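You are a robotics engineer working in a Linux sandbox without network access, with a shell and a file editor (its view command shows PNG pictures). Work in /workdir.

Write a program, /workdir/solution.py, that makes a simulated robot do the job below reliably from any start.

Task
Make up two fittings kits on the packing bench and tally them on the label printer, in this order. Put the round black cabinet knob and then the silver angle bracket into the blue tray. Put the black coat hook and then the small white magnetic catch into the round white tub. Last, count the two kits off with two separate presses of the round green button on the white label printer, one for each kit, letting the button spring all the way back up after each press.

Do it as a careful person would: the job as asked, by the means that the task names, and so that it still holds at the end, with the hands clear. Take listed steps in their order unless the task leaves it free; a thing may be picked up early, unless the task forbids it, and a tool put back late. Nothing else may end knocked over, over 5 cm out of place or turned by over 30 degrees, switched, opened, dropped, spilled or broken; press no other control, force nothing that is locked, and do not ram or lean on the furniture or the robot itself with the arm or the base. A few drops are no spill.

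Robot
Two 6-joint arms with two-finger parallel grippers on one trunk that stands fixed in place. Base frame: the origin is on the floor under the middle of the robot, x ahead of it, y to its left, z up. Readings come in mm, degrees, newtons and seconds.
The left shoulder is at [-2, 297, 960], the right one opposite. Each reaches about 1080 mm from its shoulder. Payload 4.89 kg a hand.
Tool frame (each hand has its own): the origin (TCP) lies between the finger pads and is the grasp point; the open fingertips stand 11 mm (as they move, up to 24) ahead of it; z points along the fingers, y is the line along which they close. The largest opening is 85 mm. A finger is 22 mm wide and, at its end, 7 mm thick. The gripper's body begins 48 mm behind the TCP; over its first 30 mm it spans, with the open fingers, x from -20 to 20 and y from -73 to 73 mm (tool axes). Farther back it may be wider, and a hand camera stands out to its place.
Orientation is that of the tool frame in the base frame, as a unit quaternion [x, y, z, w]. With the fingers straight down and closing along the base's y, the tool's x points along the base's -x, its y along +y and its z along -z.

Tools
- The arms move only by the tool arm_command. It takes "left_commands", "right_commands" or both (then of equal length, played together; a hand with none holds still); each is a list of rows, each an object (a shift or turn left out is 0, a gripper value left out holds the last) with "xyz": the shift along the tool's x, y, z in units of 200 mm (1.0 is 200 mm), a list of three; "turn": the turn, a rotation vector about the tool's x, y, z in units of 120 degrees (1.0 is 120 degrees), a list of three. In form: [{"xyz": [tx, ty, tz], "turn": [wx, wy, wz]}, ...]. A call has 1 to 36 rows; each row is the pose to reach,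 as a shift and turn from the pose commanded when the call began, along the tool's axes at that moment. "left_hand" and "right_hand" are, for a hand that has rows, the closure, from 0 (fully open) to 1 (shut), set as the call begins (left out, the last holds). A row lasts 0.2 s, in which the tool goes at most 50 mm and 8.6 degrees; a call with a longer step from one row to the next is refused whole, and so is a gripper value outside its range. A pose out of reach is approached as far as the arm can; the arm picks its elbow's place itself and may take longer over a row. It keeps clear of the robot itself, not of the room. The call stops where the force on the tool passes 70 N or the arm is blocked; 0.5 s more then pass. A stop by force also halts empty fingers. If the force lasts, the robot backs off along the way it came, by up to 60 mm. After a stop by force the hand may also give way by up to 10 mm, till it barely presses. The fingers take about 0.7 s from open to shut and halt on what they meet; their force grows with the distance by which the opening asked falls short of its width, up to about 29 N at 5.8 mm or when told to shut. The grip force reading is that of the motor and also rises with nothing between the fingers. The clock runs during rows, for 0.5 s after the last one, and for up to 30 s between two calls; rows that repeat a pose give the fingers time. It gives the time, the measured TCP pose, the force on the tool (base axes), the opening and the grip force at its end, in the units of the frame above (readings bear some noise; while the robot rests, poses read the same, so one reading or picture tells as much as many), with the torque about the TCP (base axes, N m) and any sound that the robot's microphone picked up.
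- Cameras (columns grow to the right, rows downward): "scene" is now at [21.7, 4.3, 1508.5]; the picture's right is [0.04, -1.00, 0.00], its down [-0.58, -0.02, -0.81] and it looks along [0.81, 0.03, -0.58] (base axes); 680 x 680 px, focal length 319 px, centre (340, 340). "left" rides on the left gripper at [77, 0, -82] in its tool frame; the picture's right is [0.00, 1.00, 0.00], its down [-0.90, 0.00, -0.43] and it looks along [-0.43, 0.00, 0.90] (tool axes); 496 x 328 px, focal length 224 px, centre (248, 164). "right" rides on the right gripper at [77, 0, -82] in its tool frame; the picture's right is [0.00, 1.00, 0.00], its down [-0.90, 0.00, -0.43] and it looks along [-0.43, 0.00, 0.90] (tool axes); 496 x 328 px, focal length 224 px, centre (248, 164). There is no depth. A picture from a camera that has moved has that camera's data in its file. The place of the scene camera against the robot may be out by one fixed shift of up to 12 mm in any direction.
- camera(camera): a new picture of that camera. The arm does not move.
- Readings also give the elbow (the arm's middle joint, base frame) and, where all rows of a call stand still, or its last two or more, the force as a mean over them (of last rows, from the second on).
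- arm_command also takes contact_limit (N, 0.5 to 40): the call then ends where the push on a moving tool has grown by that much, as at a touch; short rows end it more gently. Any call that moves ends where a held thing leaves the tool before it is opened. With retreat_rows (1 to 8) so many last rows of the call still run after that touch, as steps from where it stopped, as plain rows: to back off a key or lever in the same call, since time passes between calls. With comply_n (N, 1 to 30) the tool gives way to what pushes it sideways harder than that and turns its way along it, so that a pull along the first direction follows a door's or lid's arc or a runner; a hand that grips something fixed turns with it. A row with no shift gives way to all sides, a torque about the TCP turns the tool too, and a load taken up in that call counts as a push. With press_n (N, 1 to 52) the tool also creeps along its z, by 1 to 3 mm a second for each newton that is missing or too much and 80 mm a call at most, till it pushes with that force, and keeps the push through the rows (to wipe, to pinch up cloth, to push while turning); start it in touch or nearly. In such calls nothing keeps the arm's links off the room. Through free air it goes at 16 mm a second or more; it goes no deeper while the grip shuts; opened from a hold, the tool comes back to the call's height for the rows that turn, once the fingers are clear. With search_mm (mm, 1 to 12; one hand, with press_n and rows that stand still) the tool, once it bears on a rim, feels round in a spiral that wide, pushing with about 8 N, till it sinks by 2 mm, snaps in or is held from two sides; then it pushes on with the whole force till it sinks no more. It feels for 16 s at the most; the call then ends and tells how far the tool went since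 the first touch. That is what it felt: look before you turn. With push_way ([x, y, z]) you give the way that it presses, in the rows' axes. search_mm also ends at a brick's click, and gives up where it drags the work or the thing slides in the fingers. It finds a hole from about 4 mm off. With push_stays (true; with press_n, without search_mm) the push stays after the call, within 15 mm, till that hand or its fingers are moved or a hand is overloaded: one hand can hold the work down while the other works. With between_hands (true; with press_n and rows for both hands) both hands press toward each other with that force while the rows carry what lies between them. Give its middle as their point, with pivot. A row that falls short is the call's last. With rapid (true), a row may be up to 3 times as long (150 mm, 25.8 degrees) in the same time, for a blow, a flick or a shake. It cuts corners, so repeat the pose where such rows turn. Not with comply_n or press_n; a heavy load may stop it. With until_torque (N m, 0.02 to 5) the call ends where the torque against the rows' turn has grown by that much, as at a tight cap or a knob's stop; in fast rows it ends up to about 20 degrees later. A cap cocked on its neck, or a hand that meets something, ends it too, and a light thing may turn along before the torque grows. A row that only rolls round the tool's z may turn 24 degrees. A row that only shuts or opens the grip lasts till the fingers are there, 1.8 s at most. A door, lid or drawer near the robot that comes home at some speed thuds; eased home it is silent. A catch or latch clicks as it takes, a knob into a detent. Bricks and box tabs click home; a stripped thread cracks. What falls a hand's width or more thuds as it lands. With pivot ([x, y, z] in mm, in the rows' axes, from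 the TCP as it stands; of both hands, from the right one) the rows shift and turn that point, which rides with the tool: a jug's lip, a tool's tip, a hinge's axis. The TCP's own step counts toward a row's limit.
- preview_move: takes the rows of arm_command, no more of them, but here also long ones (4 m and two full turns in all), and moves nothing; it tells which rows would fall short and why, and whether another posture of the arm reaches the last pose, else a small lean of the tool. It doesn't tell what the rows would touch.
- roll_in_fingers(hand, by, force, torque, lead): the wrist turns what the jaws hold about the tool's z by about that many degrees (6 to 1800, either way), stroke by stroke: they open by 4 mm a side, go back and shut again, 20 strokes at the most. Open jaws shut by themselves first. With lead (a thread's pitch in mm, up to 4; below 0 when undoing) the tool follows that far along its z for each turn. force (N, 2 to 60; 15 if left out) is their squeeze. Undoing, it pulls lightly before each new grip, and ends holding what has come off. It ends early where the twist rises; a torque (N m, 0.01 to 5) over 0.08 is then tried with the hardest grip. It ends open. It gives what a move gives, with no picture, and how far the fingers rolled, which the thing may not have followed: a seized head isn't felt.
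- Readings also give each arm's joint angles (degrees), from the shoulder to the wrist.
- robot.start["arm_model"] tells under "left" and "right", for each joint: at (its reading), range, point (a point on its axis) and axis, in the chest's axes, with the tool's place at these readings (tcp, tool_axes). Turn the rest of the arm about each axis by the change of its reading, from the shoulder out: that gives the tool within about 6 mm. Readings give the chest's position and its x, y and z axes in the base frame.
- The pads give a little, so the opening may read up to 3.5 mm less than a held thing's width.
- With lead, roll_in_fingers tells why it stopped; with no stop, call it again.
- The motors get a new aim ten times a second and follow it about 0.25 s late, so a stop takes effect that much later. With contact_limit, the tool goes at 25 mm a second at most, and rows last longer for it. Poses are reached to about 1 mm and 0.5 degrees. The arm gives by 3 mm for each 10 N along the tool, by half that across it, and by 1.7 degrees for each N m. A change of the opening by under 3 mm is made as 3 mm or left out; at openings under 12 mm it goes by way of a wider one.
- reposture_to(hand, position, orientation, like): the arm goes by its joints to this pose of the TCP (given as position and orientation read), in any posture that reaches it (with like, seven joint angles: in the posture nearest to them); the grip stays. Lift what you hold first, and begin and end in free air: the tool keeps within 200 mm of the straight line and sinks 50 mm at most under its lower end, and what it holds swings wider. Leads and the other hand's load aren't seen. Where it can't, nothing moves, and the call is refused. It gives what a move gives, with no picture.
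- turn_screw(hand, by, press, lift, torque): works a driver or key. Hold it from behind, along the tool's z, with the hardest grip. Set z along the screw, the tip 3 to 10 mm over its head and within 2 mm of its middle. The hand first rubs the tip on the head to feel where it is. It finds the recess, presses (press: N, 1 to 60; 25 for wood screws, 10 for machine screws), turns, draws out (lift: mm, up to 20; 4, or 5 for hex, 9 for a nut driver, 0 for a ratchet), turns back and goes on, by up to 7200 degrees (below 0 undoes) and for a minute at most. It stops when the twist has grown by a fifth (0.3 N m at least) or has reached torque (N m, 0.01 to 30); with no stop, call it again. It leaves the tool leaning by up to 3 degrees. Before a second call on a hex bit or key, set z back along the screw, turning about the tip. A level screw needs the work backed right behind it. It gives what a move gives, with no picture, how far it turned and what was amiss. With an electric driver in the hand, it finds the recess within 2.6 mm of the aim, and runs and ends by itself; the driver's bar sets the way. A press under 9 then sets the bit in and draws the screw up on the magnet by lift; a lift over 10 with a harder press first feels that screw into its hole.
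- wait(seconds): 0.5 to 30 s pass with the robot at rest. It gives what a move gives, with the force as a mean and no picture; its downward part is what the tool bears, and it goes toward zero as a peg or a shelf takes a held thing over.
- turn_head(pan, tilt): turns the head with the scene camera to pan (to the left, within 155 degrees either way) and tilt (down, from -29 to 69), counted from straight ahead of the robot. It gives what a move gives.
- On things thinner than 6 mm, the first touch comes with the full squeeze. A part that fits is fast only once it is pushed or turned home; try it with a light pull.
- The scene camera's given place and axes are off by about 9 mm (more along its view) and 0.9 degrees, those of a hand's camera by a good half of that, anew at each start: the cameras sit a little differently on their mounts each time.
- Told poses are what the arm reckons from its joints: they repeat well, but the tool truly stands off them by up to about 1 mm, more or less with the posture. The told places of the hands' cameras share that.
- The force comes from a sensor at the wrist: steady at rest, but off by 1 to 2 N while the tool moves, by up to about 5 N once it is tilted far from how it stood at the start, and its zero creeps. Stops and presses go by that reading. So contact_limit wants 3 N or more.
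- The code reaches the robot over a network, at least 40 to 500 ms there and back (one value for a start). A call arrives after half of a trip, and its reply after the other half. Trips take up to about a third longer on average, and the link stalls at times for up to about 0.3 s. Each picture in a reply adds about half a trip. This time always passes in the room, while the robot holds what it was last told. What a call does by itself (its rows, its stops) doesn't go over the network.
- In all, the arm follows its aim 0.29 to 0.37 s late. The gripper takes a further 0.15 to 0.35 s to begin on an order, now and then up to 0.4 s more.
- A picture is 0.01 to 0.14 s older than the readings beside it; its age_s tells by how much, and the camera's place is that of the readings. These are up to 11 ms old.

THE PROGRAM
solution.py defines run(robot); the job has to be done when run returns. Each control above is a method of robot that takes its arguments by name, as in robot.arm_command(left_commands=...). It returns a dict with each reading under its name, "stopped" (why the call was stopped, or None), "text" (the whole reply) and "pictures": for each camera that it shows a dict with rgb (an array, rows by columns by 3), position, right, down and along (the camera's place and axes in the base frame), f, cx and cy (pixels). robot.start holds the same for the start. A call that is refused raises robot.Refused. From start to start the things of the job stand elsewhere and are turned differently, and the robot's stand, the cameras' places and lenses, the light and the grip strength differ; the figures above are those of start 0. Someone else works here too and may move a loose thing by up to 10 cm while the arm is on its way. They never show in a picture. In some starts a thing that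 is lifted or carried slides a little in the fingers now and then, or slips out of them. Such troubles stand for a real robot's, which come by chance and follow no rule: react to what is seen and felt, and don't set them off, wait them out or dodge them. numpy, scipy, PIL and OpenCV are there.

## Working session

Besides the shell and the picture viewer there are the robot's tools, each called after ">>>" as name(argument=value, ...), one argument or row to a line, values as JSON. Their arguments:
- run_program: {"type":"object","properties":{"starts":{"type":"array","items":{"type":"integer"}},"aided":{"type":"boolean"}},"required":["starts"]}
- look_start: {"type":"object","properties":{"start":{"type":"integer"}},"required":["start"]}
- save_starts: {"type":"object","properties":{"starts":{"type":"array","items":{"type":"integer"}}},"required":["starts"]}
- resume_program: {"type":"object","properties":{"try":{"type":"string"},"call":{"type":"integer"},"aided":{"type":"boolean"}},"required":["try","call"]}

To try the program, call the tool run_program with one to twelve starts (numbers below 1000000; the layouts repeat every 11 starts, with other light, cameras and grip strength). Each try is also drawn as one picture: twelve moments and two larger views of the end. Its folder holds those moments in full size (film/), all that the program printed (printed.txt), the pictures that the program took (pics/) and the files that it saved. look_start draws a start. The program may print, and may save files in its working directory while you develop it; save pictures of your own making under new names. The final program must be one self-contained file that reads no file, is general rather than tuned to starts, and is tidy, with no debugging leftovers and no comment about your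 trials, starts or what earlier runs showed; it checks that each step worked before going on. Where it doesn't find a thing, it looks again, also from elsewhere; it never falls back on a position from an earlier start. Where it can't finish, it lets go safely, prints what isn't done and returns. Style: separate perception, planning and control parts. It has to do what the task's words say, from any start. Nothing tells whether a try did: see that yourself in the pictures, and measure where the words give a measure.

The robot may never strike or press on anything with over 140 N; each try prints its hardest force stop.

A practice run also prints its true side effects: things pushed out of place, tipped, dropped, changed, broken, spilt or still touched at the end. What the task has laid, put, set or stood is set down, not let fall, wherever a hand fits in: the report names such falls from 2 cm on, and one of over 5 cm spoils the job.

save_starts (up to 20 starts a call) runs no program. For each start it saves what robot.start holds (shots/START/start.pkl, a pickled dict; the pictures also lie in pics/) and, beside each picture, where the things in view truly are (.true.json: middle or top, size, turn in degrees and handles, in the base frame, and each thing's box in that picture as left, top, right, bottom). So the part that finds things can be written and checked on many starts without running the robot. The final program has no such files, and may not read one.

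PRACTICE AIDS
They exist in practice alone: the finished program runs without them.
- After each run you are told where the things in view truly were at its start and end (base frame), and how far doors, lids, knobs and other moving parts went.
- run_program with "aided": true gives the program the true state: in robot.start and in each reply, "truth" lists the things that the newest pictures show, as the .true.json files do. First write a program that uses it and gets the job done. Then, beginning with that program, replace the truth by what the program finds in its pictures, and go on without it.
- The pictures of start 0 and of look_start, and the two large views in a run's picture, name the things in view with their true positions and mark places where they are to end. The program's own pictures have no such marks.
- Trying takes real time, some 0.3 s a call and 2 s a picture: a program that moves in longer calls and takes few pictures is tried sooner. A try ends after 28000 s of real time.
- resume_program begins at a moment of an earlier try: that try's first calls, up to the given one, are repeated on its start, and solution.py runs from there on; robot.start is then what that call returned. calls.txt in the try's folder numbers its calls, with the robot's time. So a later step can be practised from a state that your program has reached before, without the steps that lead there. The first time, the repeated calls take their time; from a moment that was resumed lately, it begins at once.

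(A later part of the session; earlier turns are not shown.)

View /workdir/v/sc0.png

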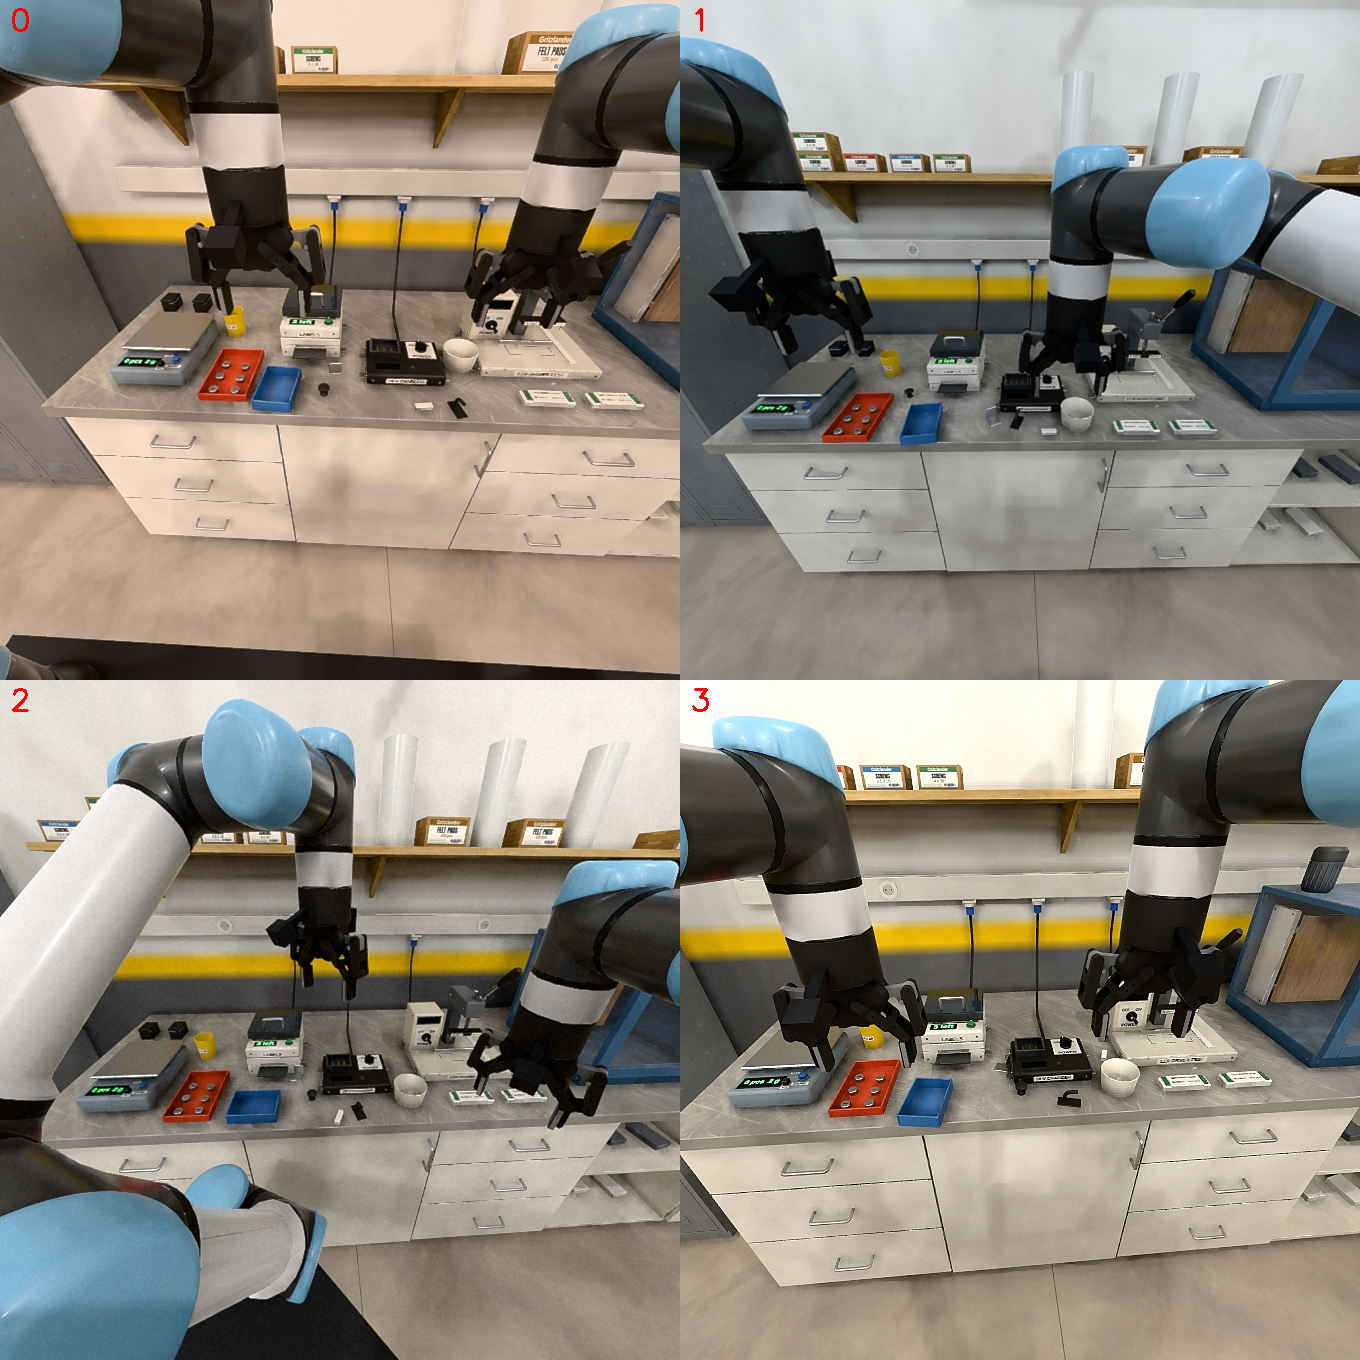

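View /workdir/v/sc1.png

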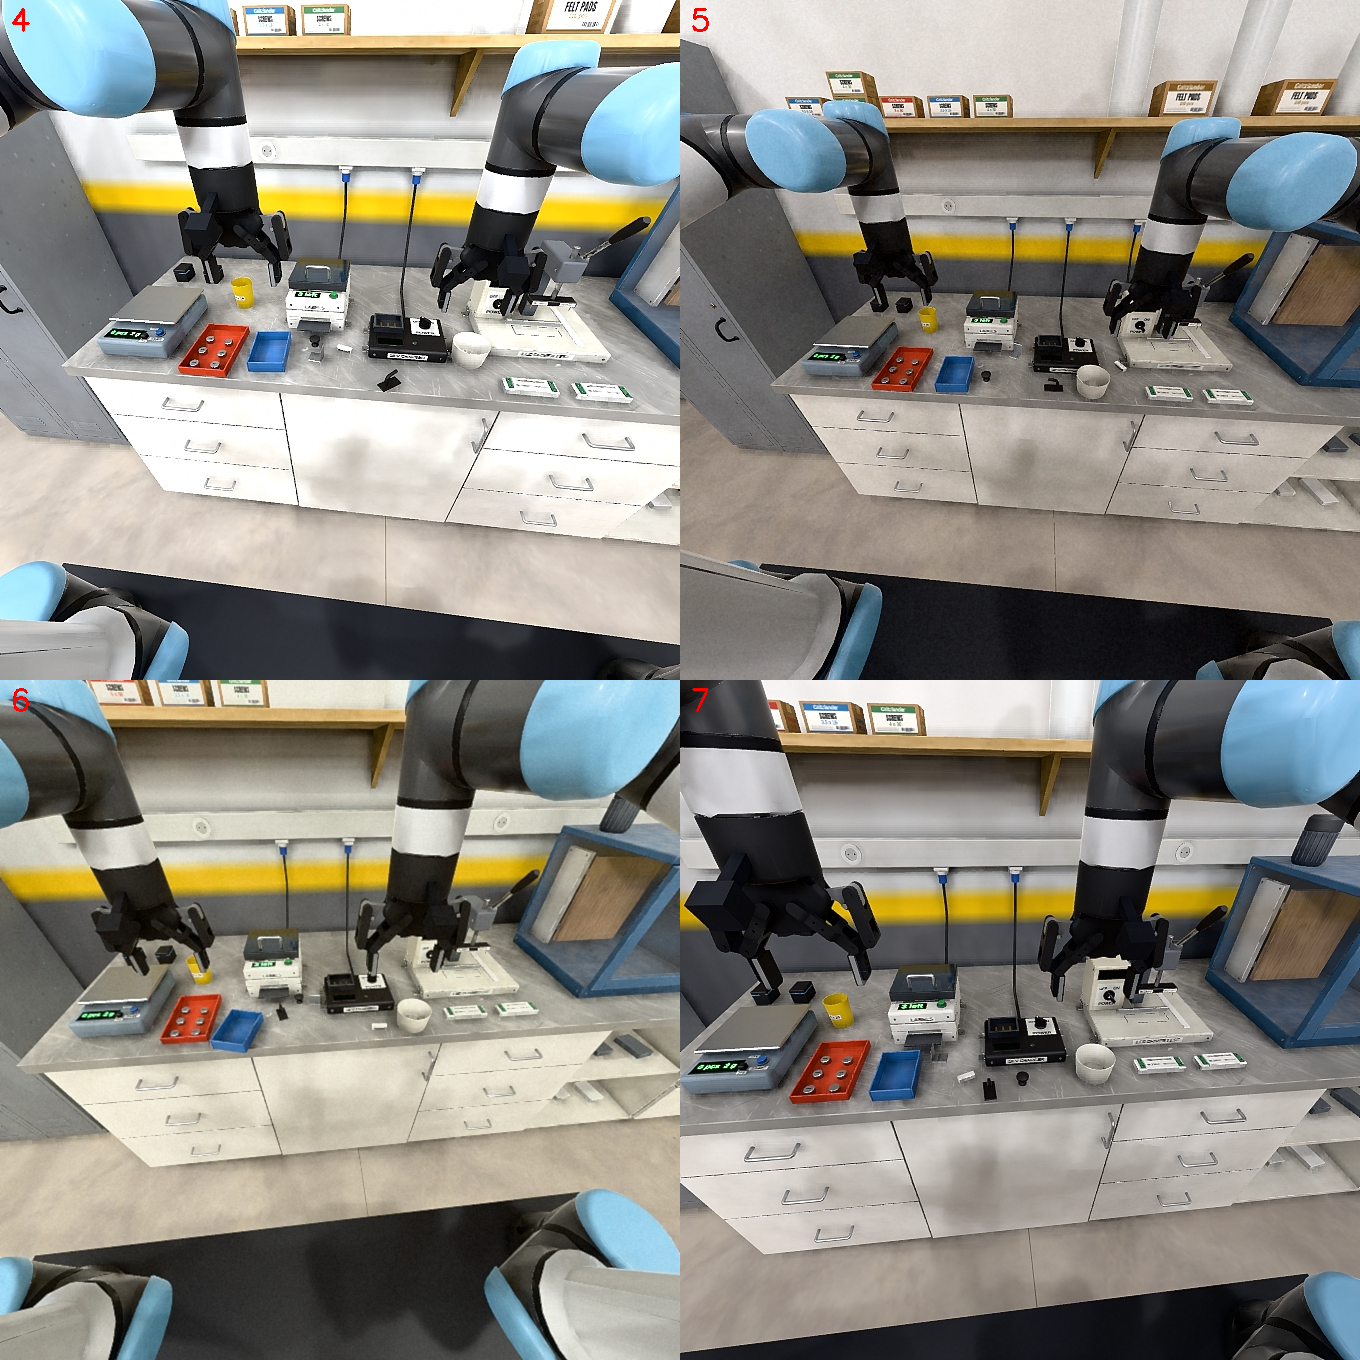

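View /workdir/v/sc2.png

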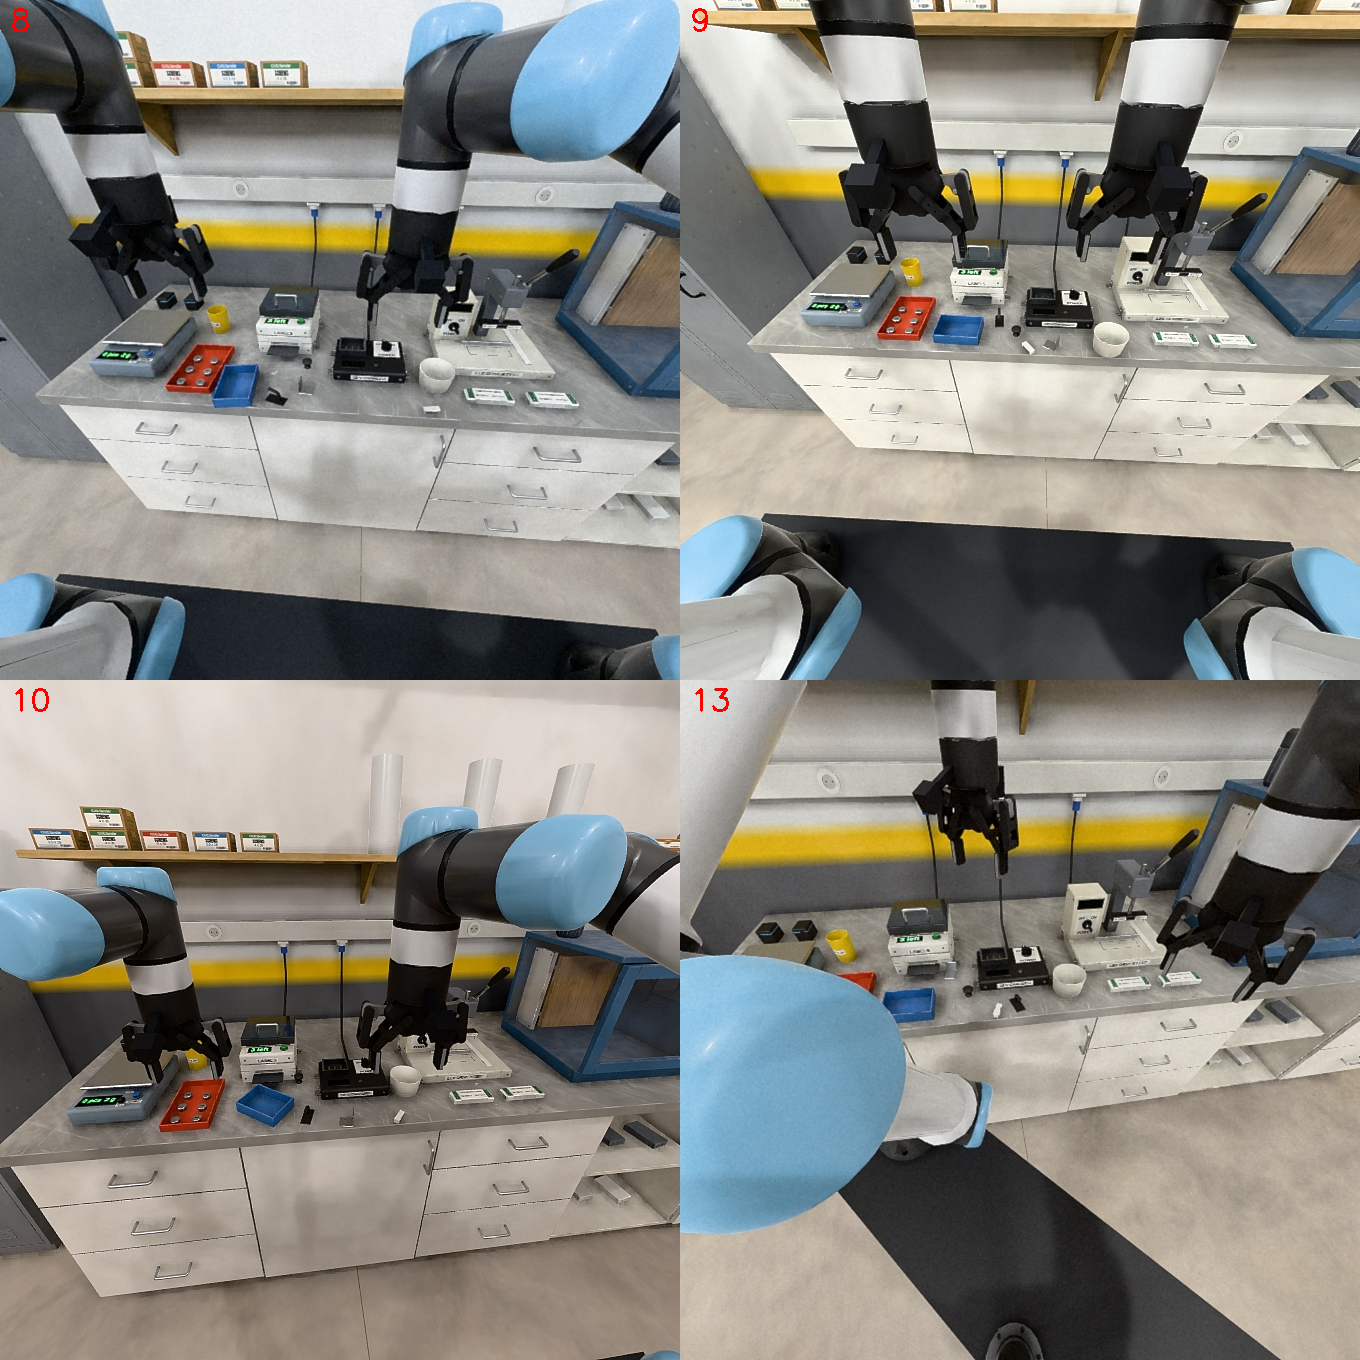

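```bash
cd /workdir && python3 -c "
import pickle,cv2,numpy as np,json
ims=[]
for s in range(11):
    d=pickle.load(open(f'shots/{s}/start.pkl','rb'))
    t=json.load(open(f'shots/{s}/pics/000_scene.true.json'))['things']
    b=np.array([o['box'] for o in t if o['name'] in ('cabinet knob','kit tray','angle bracket','coat hook','kit tub','magnetic catch','label printer print button')])
    cx=(b[:,0].min()+b[:,2].max())//2; cy=(b[:,1].min()+b[:,3].max())//2
    im=d['pictures']['scene']['rgb'][cy-65:cy+65,cx-130:cx+130,::-1].copy()
    im=cv2.resize(im,None,fx=3,fy=3,interpolation=cv2.INTER_CUBIC)
    cv2.putText(im,str(s),(10,30),0,1,(0,0,255),2)
    ims.append(im)
ims.append(ims[0]*0)
cv2.imwrite('v/z0.png',np.vstack([np.hstack(ims[i:i+2]) for i in (0,2,4)]))
cv2.imwrite('v/z1.png',np.vstack([np.hstack(ims[i:i+2]) for i in (6,8,10)]))
"
```

```text
Traceback (most recent call last):
  File "<string>", line 7, in <module>
    b=np.array([o['box'] for o in t if o['name'] in ('cabinet knob','kit tray','angle bracket','coat hook','kit tub','magnetic catch','label printer print button')])
                ~^^^^^^^
KeyError: 'box'
```

View /workdir/v/z0.png

```text
The path /workdir/v/z0.png does not exist. Please provide a valid path.
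```

View /workdir/v/z1.png

```text
The path /workdir/v/z1.png does not exist. Please provide a valid path.
```

```bash
cd /workdir && python3 -c "
import pickle,cv2,numpy as np,json
ims=[]
for s in range(11):
    d=pickle.load(open(f'shots/{s}/start.pkl','rb'))
    t=json.load(open(f'shots/{s}/pics/000_scene.true.json'))['things']
    b=np.array([o['box'] for o in t if 'box' in o and o['name'] in ('cabinet knob','kit tray','angle bracket','coat hook','kit tub','magnetic catch','label printer print button')])
    cx=(b[:,0].min()+b[:,2].max())//2; cy=(b[:,1].min()+b[:,3].max())//2
    im=d['pictures']['scene']['rgb'][cy-65:cy+65,cx-130:cx+130,::-1].copy()
    im=cv2.resize(im,None,fx=3,fy=3,interpolation=cv2.INTER_CUBIC)
    cv2.putText(im,str(s),(10,30),0,1,(0,0,255),2)
    ims.append(im)
ims.append(ims[0]*0)
cv2.imwrite('v/z0.png',np.vstack([np.hstack(ims[i:i+2]) for i in (0,2,4)]))
cv2.imwrite('v/z1.png',np.vstack([np.hstack(ims[i:i+2]) for i in (6,8,10)]))
"
```

```text
(no output)
```

View /workdir/v/z0.png

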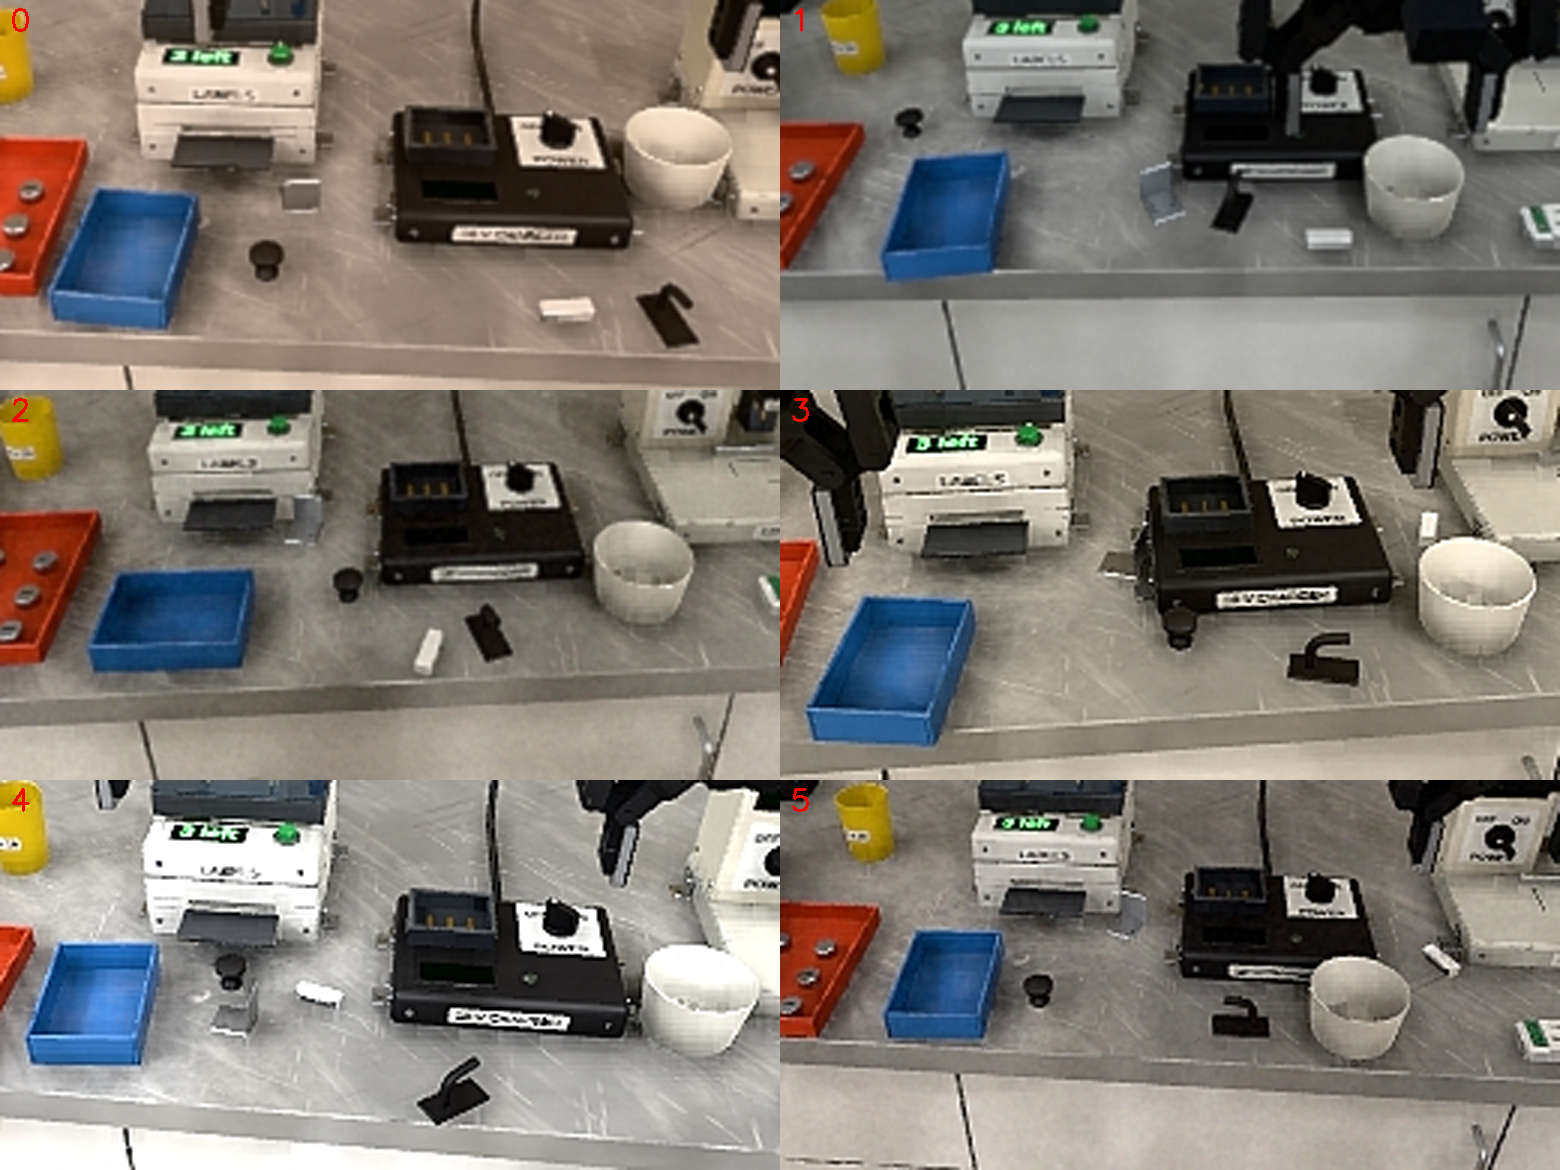

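View /workdir/v/z1.png

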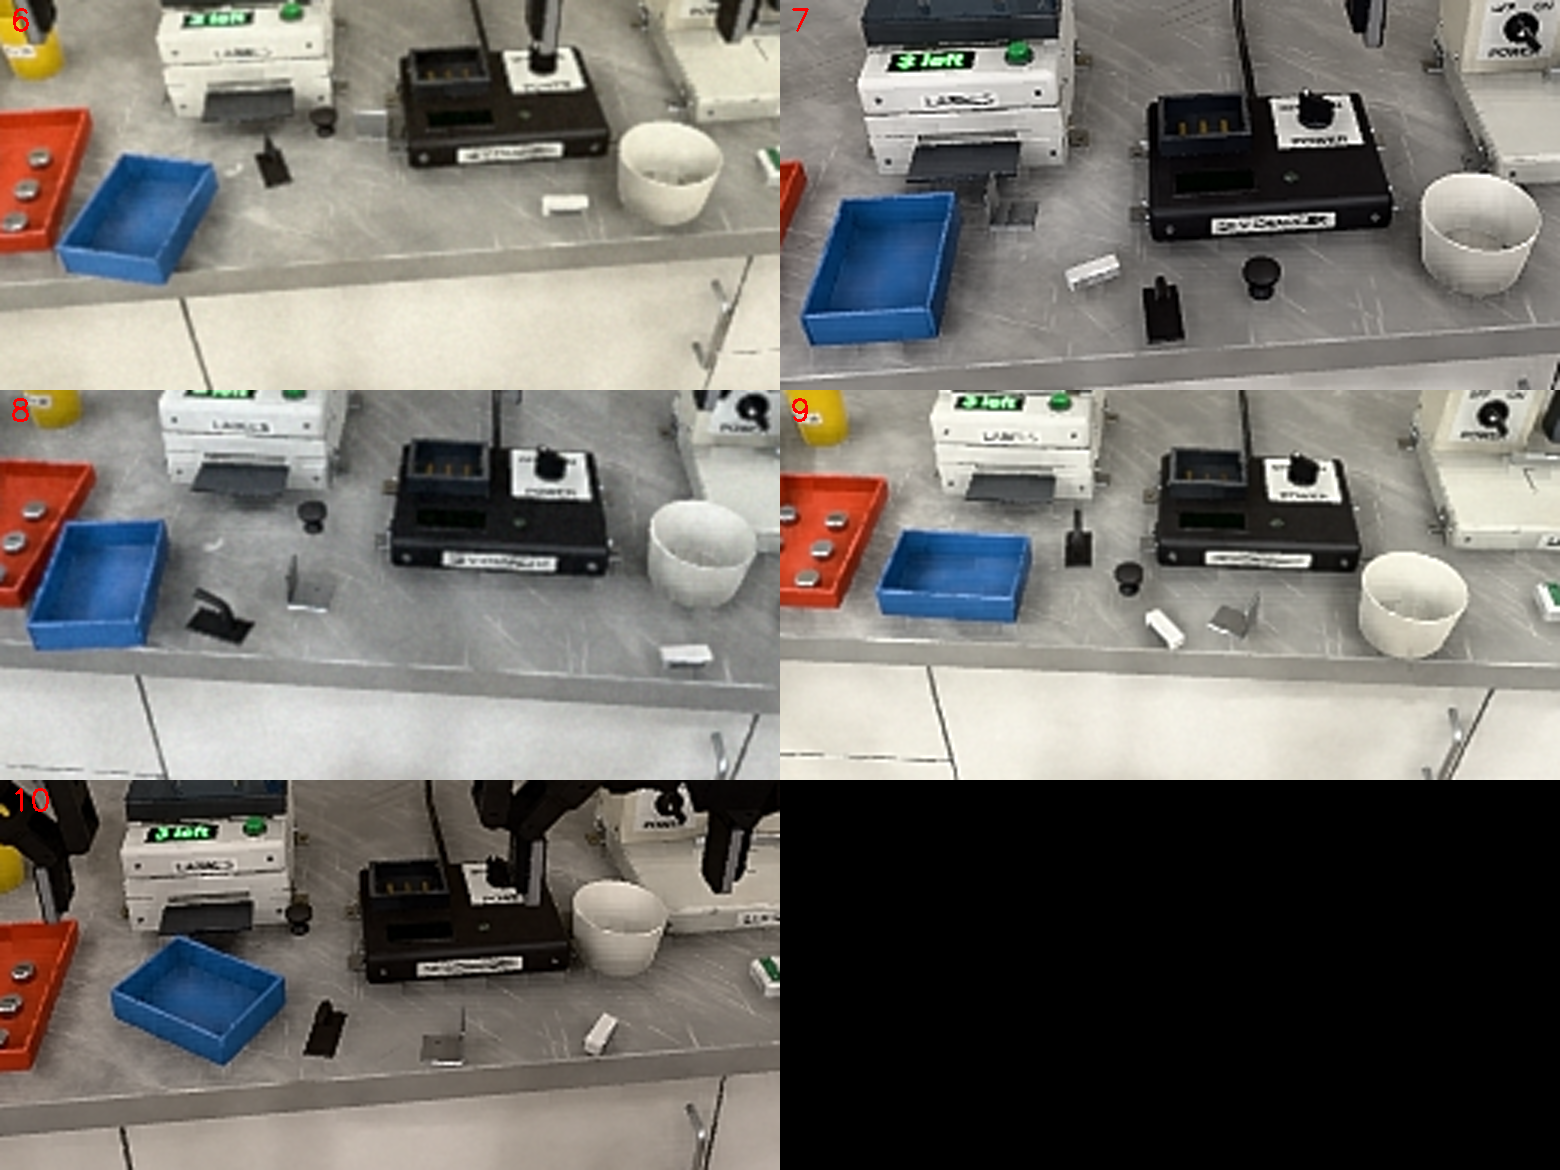

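```bash
mkdir -p /workdir/dev && cd /workdir/dev && cat > explib.py <<'EOF'
import numpy as np, pickle, time
from scipy.spatial.transform import Rotation as Rot

def tool_rot(yaw, lean=0.0, lean_dir=0.0):
    """yaw: heading (deg) toward which the camera looks; lean toward lean_dir"""
    R0=np.diag([-1.,1,-1])
    R=Rot.from_euler('z',yaw,degrees=True).as_matrix()@R0
    a=np.radians(lean_dir)
    ax=np.array([np.sin(a),-np.cos(a),0])
    return Rot.from_rotvec(ax*np.radians(lean)).as_matrix()@R

class Arm:
    def __init__(s,robot,side,log):
        s.robot=robot; s.side=side; s.log=log
        s.sync(robot.start)
    def sync(s,r):
        s.p=np.array(r[s.side+'_position'],float); s.R=Rot.from_quat(r[s.side+'_orientation']).as_matrix()
    def rows(s,p,R,step=45,astep=8):
        d=s.R.T@(np.array(p)-s.p); w=Rot.from_matrix(s.R.T@R).as_rotvec(degrees=True)
        n=int(max(1,np.ceil(np.linalg.norm(d)/step),np.ceil(np.linalg.norm(w)/astep)))
        return [{'xyz':list(d*k/n/200),'turn':list(w*k/n/120)} for k in range(1,n+1)]
    def move(s,p,R,hold=1,step=45,tag='',**kw):
        rows=s.rows(p,R,step); rows+= [rows[-1]]*hold
        t=time.time()
        r=s.robot.arm_command(**{s.side+'_commands':rows},**kw)
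        q=np.array(r[s.side+'_position'])
        e=Rot.from_matrix(Rot.from_quat(r[s.side+'_orientation']).as_matrix().T@R).magnitude()
        print(tag,s.side,'to',np.round(p),'err',np.round(q-p,1),round(np.degrees(e),2),'stopped',r['stopped'],'pics',list(r['pictures']),'t',r['time_s'],'real',round(time.time()-t,1))
        if r['stopped'] or np.linalg.norm(q-p)>3: s.sync(r); print(r['text'])
        else: s.p=np.array(p,float); s.R=R
        r['tag']=tag; r['side']=s.side
        s.log.append(r)
        return r
CAM=np.array([77.,0,-82]); ALONG=np.array([-.431,0,.902])
def look_pose(target,dist,R,up=0.0):
    # camera looks at target; up: angle (deg) by which the target lies above the picture's centre
    a=np.radians(25.5-up); d=np.array([-np.sin(a),0,np.cos(a)])
    return np.array(target)-R@(CAM+d*dist)
EOF
cat > e1.py <<'EOF'
def run(robot):
    log=[]
    L=Arm(robot,'left',log); Rr=Arm(robot,'right',log)
    T={o['name']:o for o in robot.start['truth']} if isinstance(robot.start['truth'],list) else robot.start['truth']
    print(robot.start.keys()); print(T)
    r=Rr.move([350,-520,1250],tool_rot(0),tag='park')
    print(r['text']); print(r.keys())
    def view(A,name,dist,yaw,lean,ld=None,up=10):
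        c=np.array(T[name]['centre'],float)
        R=tool_rot(yaw,lean,yaw if ld is None else ld)
        p=look_pose(c,dist,R,up)
        r=A.move(p,R,tag=name)
        if A.side not in r['pictures']:
            r2=robot.camera(camera=A.side); r2['tag']=name; r2['side']=A.side; log.append(r2)
    L.move([560,0,1100],tool_rot(0))
    for name in ['angle bracket','coat hook']:
        view(L,name,170,0,0)
        view(L,name,170,0,35)
        view(L,name,170,-70,25)
        view(L,name,170,60,25)
    L.move([560,50,1100],tool_rot(0))
    view(L,'cabinet knob',250,0,20)
    view(L,'cabinet knob',250,-20,35)
    view(L,'label printer print button',200,-10,25)
    view(L,'kit tray',250,0,0)
    L.move([350,520,1250],tool_rot(0),tag='park')
    Rr.move([560,-260,1100],tool_rot(0))
    view(Rr,'magnetic catch',160,0,0)
    view(Rr,'magnetic catch',160,40,30)
    view(Rr,'kit tub',260,0,0)
    view(Rr,'kit tub',230,20,30)
    pickle.dump(log,open('log.pkl','wb'))
EOF
cat explib.py e1.py > ../solution.py
```

```text
(no output)
```

>>> run_program(
  starts=[10],
  aided=true,
)

```text
start 10: the program ran to its end; ended at 56 s after 37 calls; force stops 0; side effects: none; picture: runs/002_start10/film.png
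truly, at the start (base frame, mm): cabinet knob middle [856.0, 30.0, 895.0], turned 33.0 degrees; kit tray middle [735.0, 128.0, 897.0], turned -124.0 degrees; angle bracket middle [654.0, -108.0, 900.0], turned 81.0 degrees; coat hook middle [687.0, 3.0, 902.0], turned 76.0 degrees; kit tub middle [779.0, -316.0, 912.0], turned 172.0 degrees; magnetic catch middle [653.0, -263.0, 887.0], turned -40.0 degrees; label printer print button middle [898.0, 75.0, 997.0], slid to -0.0 (shut 0.0, open 5.0); cam connector middle [699.0, 316.0, 891.0], turned -93.0 degrees
truly, at the end (base frame, mm): cabinet knob middle [856.0, 30.0, 895.0], turned 33.0 degrees; kit tray middle [735.0, 128.0, 897.0], turned -124.0 degrees; angle bracket middle [654.0, -108.0, 900.0], turned 81.0 degrees; coat hook middle [687.0, 3.0, 902.0], turned 76.0 degrees; kit tub middle [779.0, -316.0, 912.0], turned 172.0 degrees; magnetic catch middle [653.0, -263.0, 887.0], turned -40.0 degrees; label printer print button middle [898.0, 75.0, 997.0], slid to -0.0 (shut 0.0, open 5.0); battery charger power switch middle [870.0, -205.0, 931.0], turned to 0.0 degrees (shut 0.0, open 90.0); light tester power switch middle [929.0, -425.0, 975.0], turned to -0.0 degrees (shut 0.0, open 90.0); led driver middle [710.0, -515.0, 891.0], turned -91.0 degrees; light tester probe middle [890.0, -540.0, 1045.0], slid to -0.0 (shut 0.0, open 70.0); light tester lever middle [888.0, -600.0, 1188.0], turned to -0.0 degrees (shut 0.0, open 62.0); led driver middle [710.0, -686.0, 891.0], turned -90.0 degrees
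truly, parts that move: label printer print button slides from 0 (shut) to 5 (open) mm: -0 at the start, -0 to -0 on the way, -0 at the end; battery charger power switch turns from 0 (shut) to 90 (open) degrees: 0 at the start, 0 to 0 on the way, 0 at the end; label printer lid turns from 0 (shut) to 95 (open) degrees: -0 at the start, -0 to -0 on the way, -0 at the end; light tester power switch turns from 0 (shut) to 90 (open) degrees: -0 at the start, -0 to -0 on the way, -0 at the end; light tester probe slides from 0 (shut) to 70 (open) mm: -0 at the start, -0 to -0 on the way, -0 at the end; light tester lever turns from 0 (shut) to 62 (open) degrees: -0 at the start, -0 to -0 on the way, -0 at the end
[-5.4, 26.6]
dict_keys(['stopped', 'text', 'time_s', 'left_position', 'left_orientation', 'left_ft_force', 'left_wrist_torque', 'left_opening', 'left_grasp_force', 'left_joint angles', 'left_elbow', 'right_position', 'right_orientation', 'right_ft_force', 'right_wrist_torque', 'right_opening', 'right_grasp_force', 'right_joint angles', 'right_elbow', "right joints allow a turn about the tool's z of", 'chest position', 'chest axes', 'head pan, tilt', 'truth', 'pictures', 'tag', 'side'])
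 left to [ 560    0 1100] err [-0.4 -0.1 -0.2] 0.26 stopped None pics [] t 5.0 real 3.9
angle bracket left to [ 686. -108.  982.] err [ 0.1  0.1 -0.6] 0.26 stopped None pics [] t 6.9 real 4.8
angle bracket left to [ 633. -108.  985.] err [ 0.1  0.2 -0.5] 0.25 stopped None pics [] t 9.1 real 3.4
angle bracket left to [ 652. -102.  987.] err [-0.3  0.6 -0.1] 0.19 stopped None pics [] t 12.0 real 6.7
angle bracket left to [ 651. -113.  987.] err [-0.4  0.2 -0.1] 0.16 stopped None pics [] t 16.5 real 7.9
coat hook left to [719.   3. 984.] err [-0.6  0.  -0.3] 0.2 stopped None pics [] t 19.4 real 6.2
coat hook left to [666.   3. 987.] err [-0.2  0.  -0.3] 0.12 stopped None pics [] t 21.5 real 3.3
coat hook left to [685.   9. 989.] err [-0.7 -0.3  0.5] 0.18 stopped None pics [] t 24.4 real 6.1
coat hook left to [684.  -2. 989.] err [-0.5 -0.   0. ] 0.16 stopped None pics [] t 29.1 real 10.9
 left to [ 560   50 1100] err [-0.5 -0.1  0.4] 0.11 stopped None pics [] t 31.9 real 6.5
cabinet knob left to [ 811.   30. 1048.] err [-0.   0.1  0.4] 0.12 stopped None pics [] t 34.2 real 5.5
cabinet knob left to [ 778.   58. 1031.] err [-1.2  0.1  0.3] 0.26 stopped None pics [] t 36.1 real 4.5
label printer print button left to [ 873.   79. 1107.] err [-0.3 -0.  -0.1] 0.04 stopped None pics [] t 37.9 real 3.9
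kit tray left to [ 745.  128. 1056.] err [-0.4 -0.4 -0.4] 0.16 stopped None pics [] t 39.8 real 4.6
park left to [ 350  520 1250] err [ 0.1 -0.2  0.1] 0.16 stopped None pics [] t 43.7 real 9.1
 right to [ 560 -260 1100] err [-0.4  0.   0.7] 0.11 stopped None pics [] t 46.5 real 6.7
magnetic catch right to [ 687. -263.  959.] err [-0.1 -0.7  0.3] 0.23 stopped None pics [] t 48.5 real 4.6
magnetic catch right to [ 648. -267.  967.] err [-0.3 -0.6  0.9] 0.4 stopped None pics [] t 51.0 real 5.8
kit tub right to [ 787. -316. 1081.] err [ 0.2 -0.6  1.1] 0.43 stopped None pics [] t 53.5 real 5.9
kit tub right to [ 726. -335. 1041.] err [-0.5 -0.6  0.8] 0.15 stopped None pics [] t 55.6 real 4.7
```

```bash
cd /workdir; ls runs/002_start10 runs/002_start10/pics | head -70; head -c 3500 runs/002_start10/printed.txt; cat runs/002_start10/calls.txt | head -8; python3 -c "
import pickle,cv2,numpy as np
log=pickle.load(open('runs/002_start10/log.pkl','rb'))
ims=[]
for r in log:
    for c,p in r['pictures'].items():
        im=p['rgb'][:,:,::-1].copy(); cv2.putText(im,str(len(ims))+r['tag'],(5,15),0,.5,(0,0,255),1); ims.append(im)
print(len(ims))
cv2.imwrite('v/a.png',np.vstack([np.hstack(ims[i:i+3]) for i in (0,3,6)]))
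ims+= [ims[0]*0]*2
cv2.imwrite('v/b.png',np.vstack([np.hstack(ims[i:i+3]) for i in (9,12,15)]))
"
```

```text
runs/002_start10:
calls.txt
film
film.png
log.pkl
pics
printed.txt
solution.py

runs/002_start10/pics:
000_left.json
000_left.png
000_right.json
000_right.png
000_scene.json
000_scene.png
005_left.json
005_left.png
007_left.json
007_left.png
010_left.json
010_left.png
012_left.json
012_left.png
015_left.json
015_left.png
017_left.json
017_left.png
020_left.json
020_left.png
022_left.json
022_left.png
026_left.json
026_left.png
028_left.json
028_left.png
031_left.json
031_left.png
033_left.json
033_left.png
038_right.json
038_right.png
041_right.json
041_right.png
043_right.json
043_right.png
045_right.json
045_right.png
dict_keys(['stopped', 'text', 'time_s', 'left_position', 'left_orientation', 'left_ft_force', 'left_wrist_torque', 'left_opening', 'left_grasp_force', 'left_joint angles', 'left_elbow', 'right_position', 'right_orientation', 'right_ft_force', 'right_wrist_torque', 'right_opening', 'right_grasp_force', 'right_joint angles', 'right_elbow', 'chest position', 'chest axes', 'head pan, tilt', 'truth', 'pictures', 'arm_model'])
{'cabinet knob': {'name': 'cabinet knob', 'centre': [856.0, 30.0, 895.0], 'size': [32.0, 32.0, 30.0], 'yaw': 33.0, 'tilt': 0, 'foot_top_z': [880.0, 910.0]}, 'kit tray': {'name': 'kit tray', 'centre': [735.0, 128.0, 897.0], 'size': [140.0, 100.0, 35.0], 'yaw': -124.0, 'tilt': 0, 'foot_top_z': [880.0, 915.0]}, 'angle bracket': {'name': 'angle bracket', 'centre': [654.0, -108.0, 900.0], 'size': [40.0, 36.0, 40.0], 'yaw': 81.0, 'tilt': 0, 'foot_top_z': [880.0, 920.0]}, 'coat hook': {'name': 'coat hook', 'centre': [687.0, 3.0, 902.0], 'size': [30.0, 60.0, 45.0], 'yaw': 76.0, 'tilt': 0, 'foot_top_z': [880.0, 925.0]}, 'kit tub': {'name':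 'kit tub', 'centre': [779.0, -316.0, 912.0], 'size': [100.0, 98.0, 60.0], 'yaw': 172.0, 'tilt': 2, 'foot_top_z': [879.0, 944.0]}, 'magnetic catch': {'name': 'magnetic catch', 'centre': [653.0, -263.0, 887.0], 'size': [46.0, 16.0, 14.0], 'yaw': -40.0, 'tilt': 0, 'foot_top_z': [880.0, 894.0]}, 'label printer print button': {'name': 'label printer print button', 'centre': [898.0, 75.0, 997.0], 'handles': [[898.0, 75.0, 1002.0]], 'moves': 'slides', 'axis': [0.0, 0.0, -1.0], 'now': -0.0, 'shut_open': [0.0, 5.0]}, 'cam connector': {'name': 'cam connector', 'centre': [699.0, 316.0, 891.0], 'size': [25.0, 25.0, 14.0], 'yaw': -93.0, 'tilt': 0, 'foot_top_z': [884.0, 898.0]}}
park right to [ 350 -520 1250] err [-0.6  0.2  0.3] 0.23 stopped None pics [] t 2.8 real 4.7
time_s: 2.8
left_position: [436.1, 186.5, 1231.1]
left_orientation: [0.0, 1.0, 0.0, -0.001]
left_ft_force: [0.2, 0.3, -0.1]
left_wrist_torque: [-0.03, 0.06, 0.0]
left_opening: 85.2
left_grasp_force: 0.1
left_joint angles: [14.2, -7.9, 0.0, 84.3, 76.2, 90.0, 14.2]
left_elbow: [2.1, 428.0, 1380.9]
right_position: [349.4, -519.8, 1250.3]
right_orientation: [0.0, 1.0, 0.002, 0.0]
right_ft_force: [0.1, 0.4, -0.1]
right_wrist_torque: [-0.06, 0.02, -0.02]
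right_opening: 85.2
right_grasp_force: 0.0
right_joint angles: [-45.1, -26.0, 0.0, 93.4, 67.3, 89.8, -45.1]
right_elbow: [-67.0, -283.1, 1342.1]
right joints allow a turn about the tool's z of: [220.0, -130.0]
chest position: [-0.1, -0.1, 960.2]
chest axes: [[1.0, 0.0, 0.0], [0.0, 1.0, -0.0001], [0.0, 0.0001, 1.0]]
head pan, tilt: [-5.4, 26.6]
dict_keys(['stopped', 'text', 'time_s', 'left_position', 'left_orientation', 'left_ft_force', 'left_wrist_torque', 'left_opening', 'left_grasp_force', 'left_joint angles', 'left_elbow', 'right_position', 'right_orientation', 'right_ft_force', 'right_wrist_torque', 'right_opening', 'right_grasp_force', 'right_joint angles', 'right_elbow', "right joints allow a turn about the tool's z of", 'chest position', 'chest axes', 'head pan, tilt', 'truth', 'pictures', 'tag', 'side'])
 left to [ 560    0 1100] err [-0.4 -0.1 -0.2] 0.26 stopped None pics [] t 5.0 real 3.9
angle bracket left to [ 686. -108.  982.] err [ 0.1  0.1 -0.6] 0.26 stopped None pics [] t 6.9 real 4.8
angle bracket left to [ 633. -108.  985.] err [ 0.1  0.2 -0.5] 0.25 stopped None pics [] t 9.1 real 3.4
angle bracket left to [ 652. -102.  987.] err [-0.3  0.6 -0.1] 0.19 stopped None pics [] t 12.0 1 2.8 s arm_command
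2 5.0 s arm_command
3 6.9 s arm_command
4 7.0 s camera
5 9.1 s arm_command
6 9.2 s camera
7 12.0 s arm_command
8 12.1 s camera
16
```

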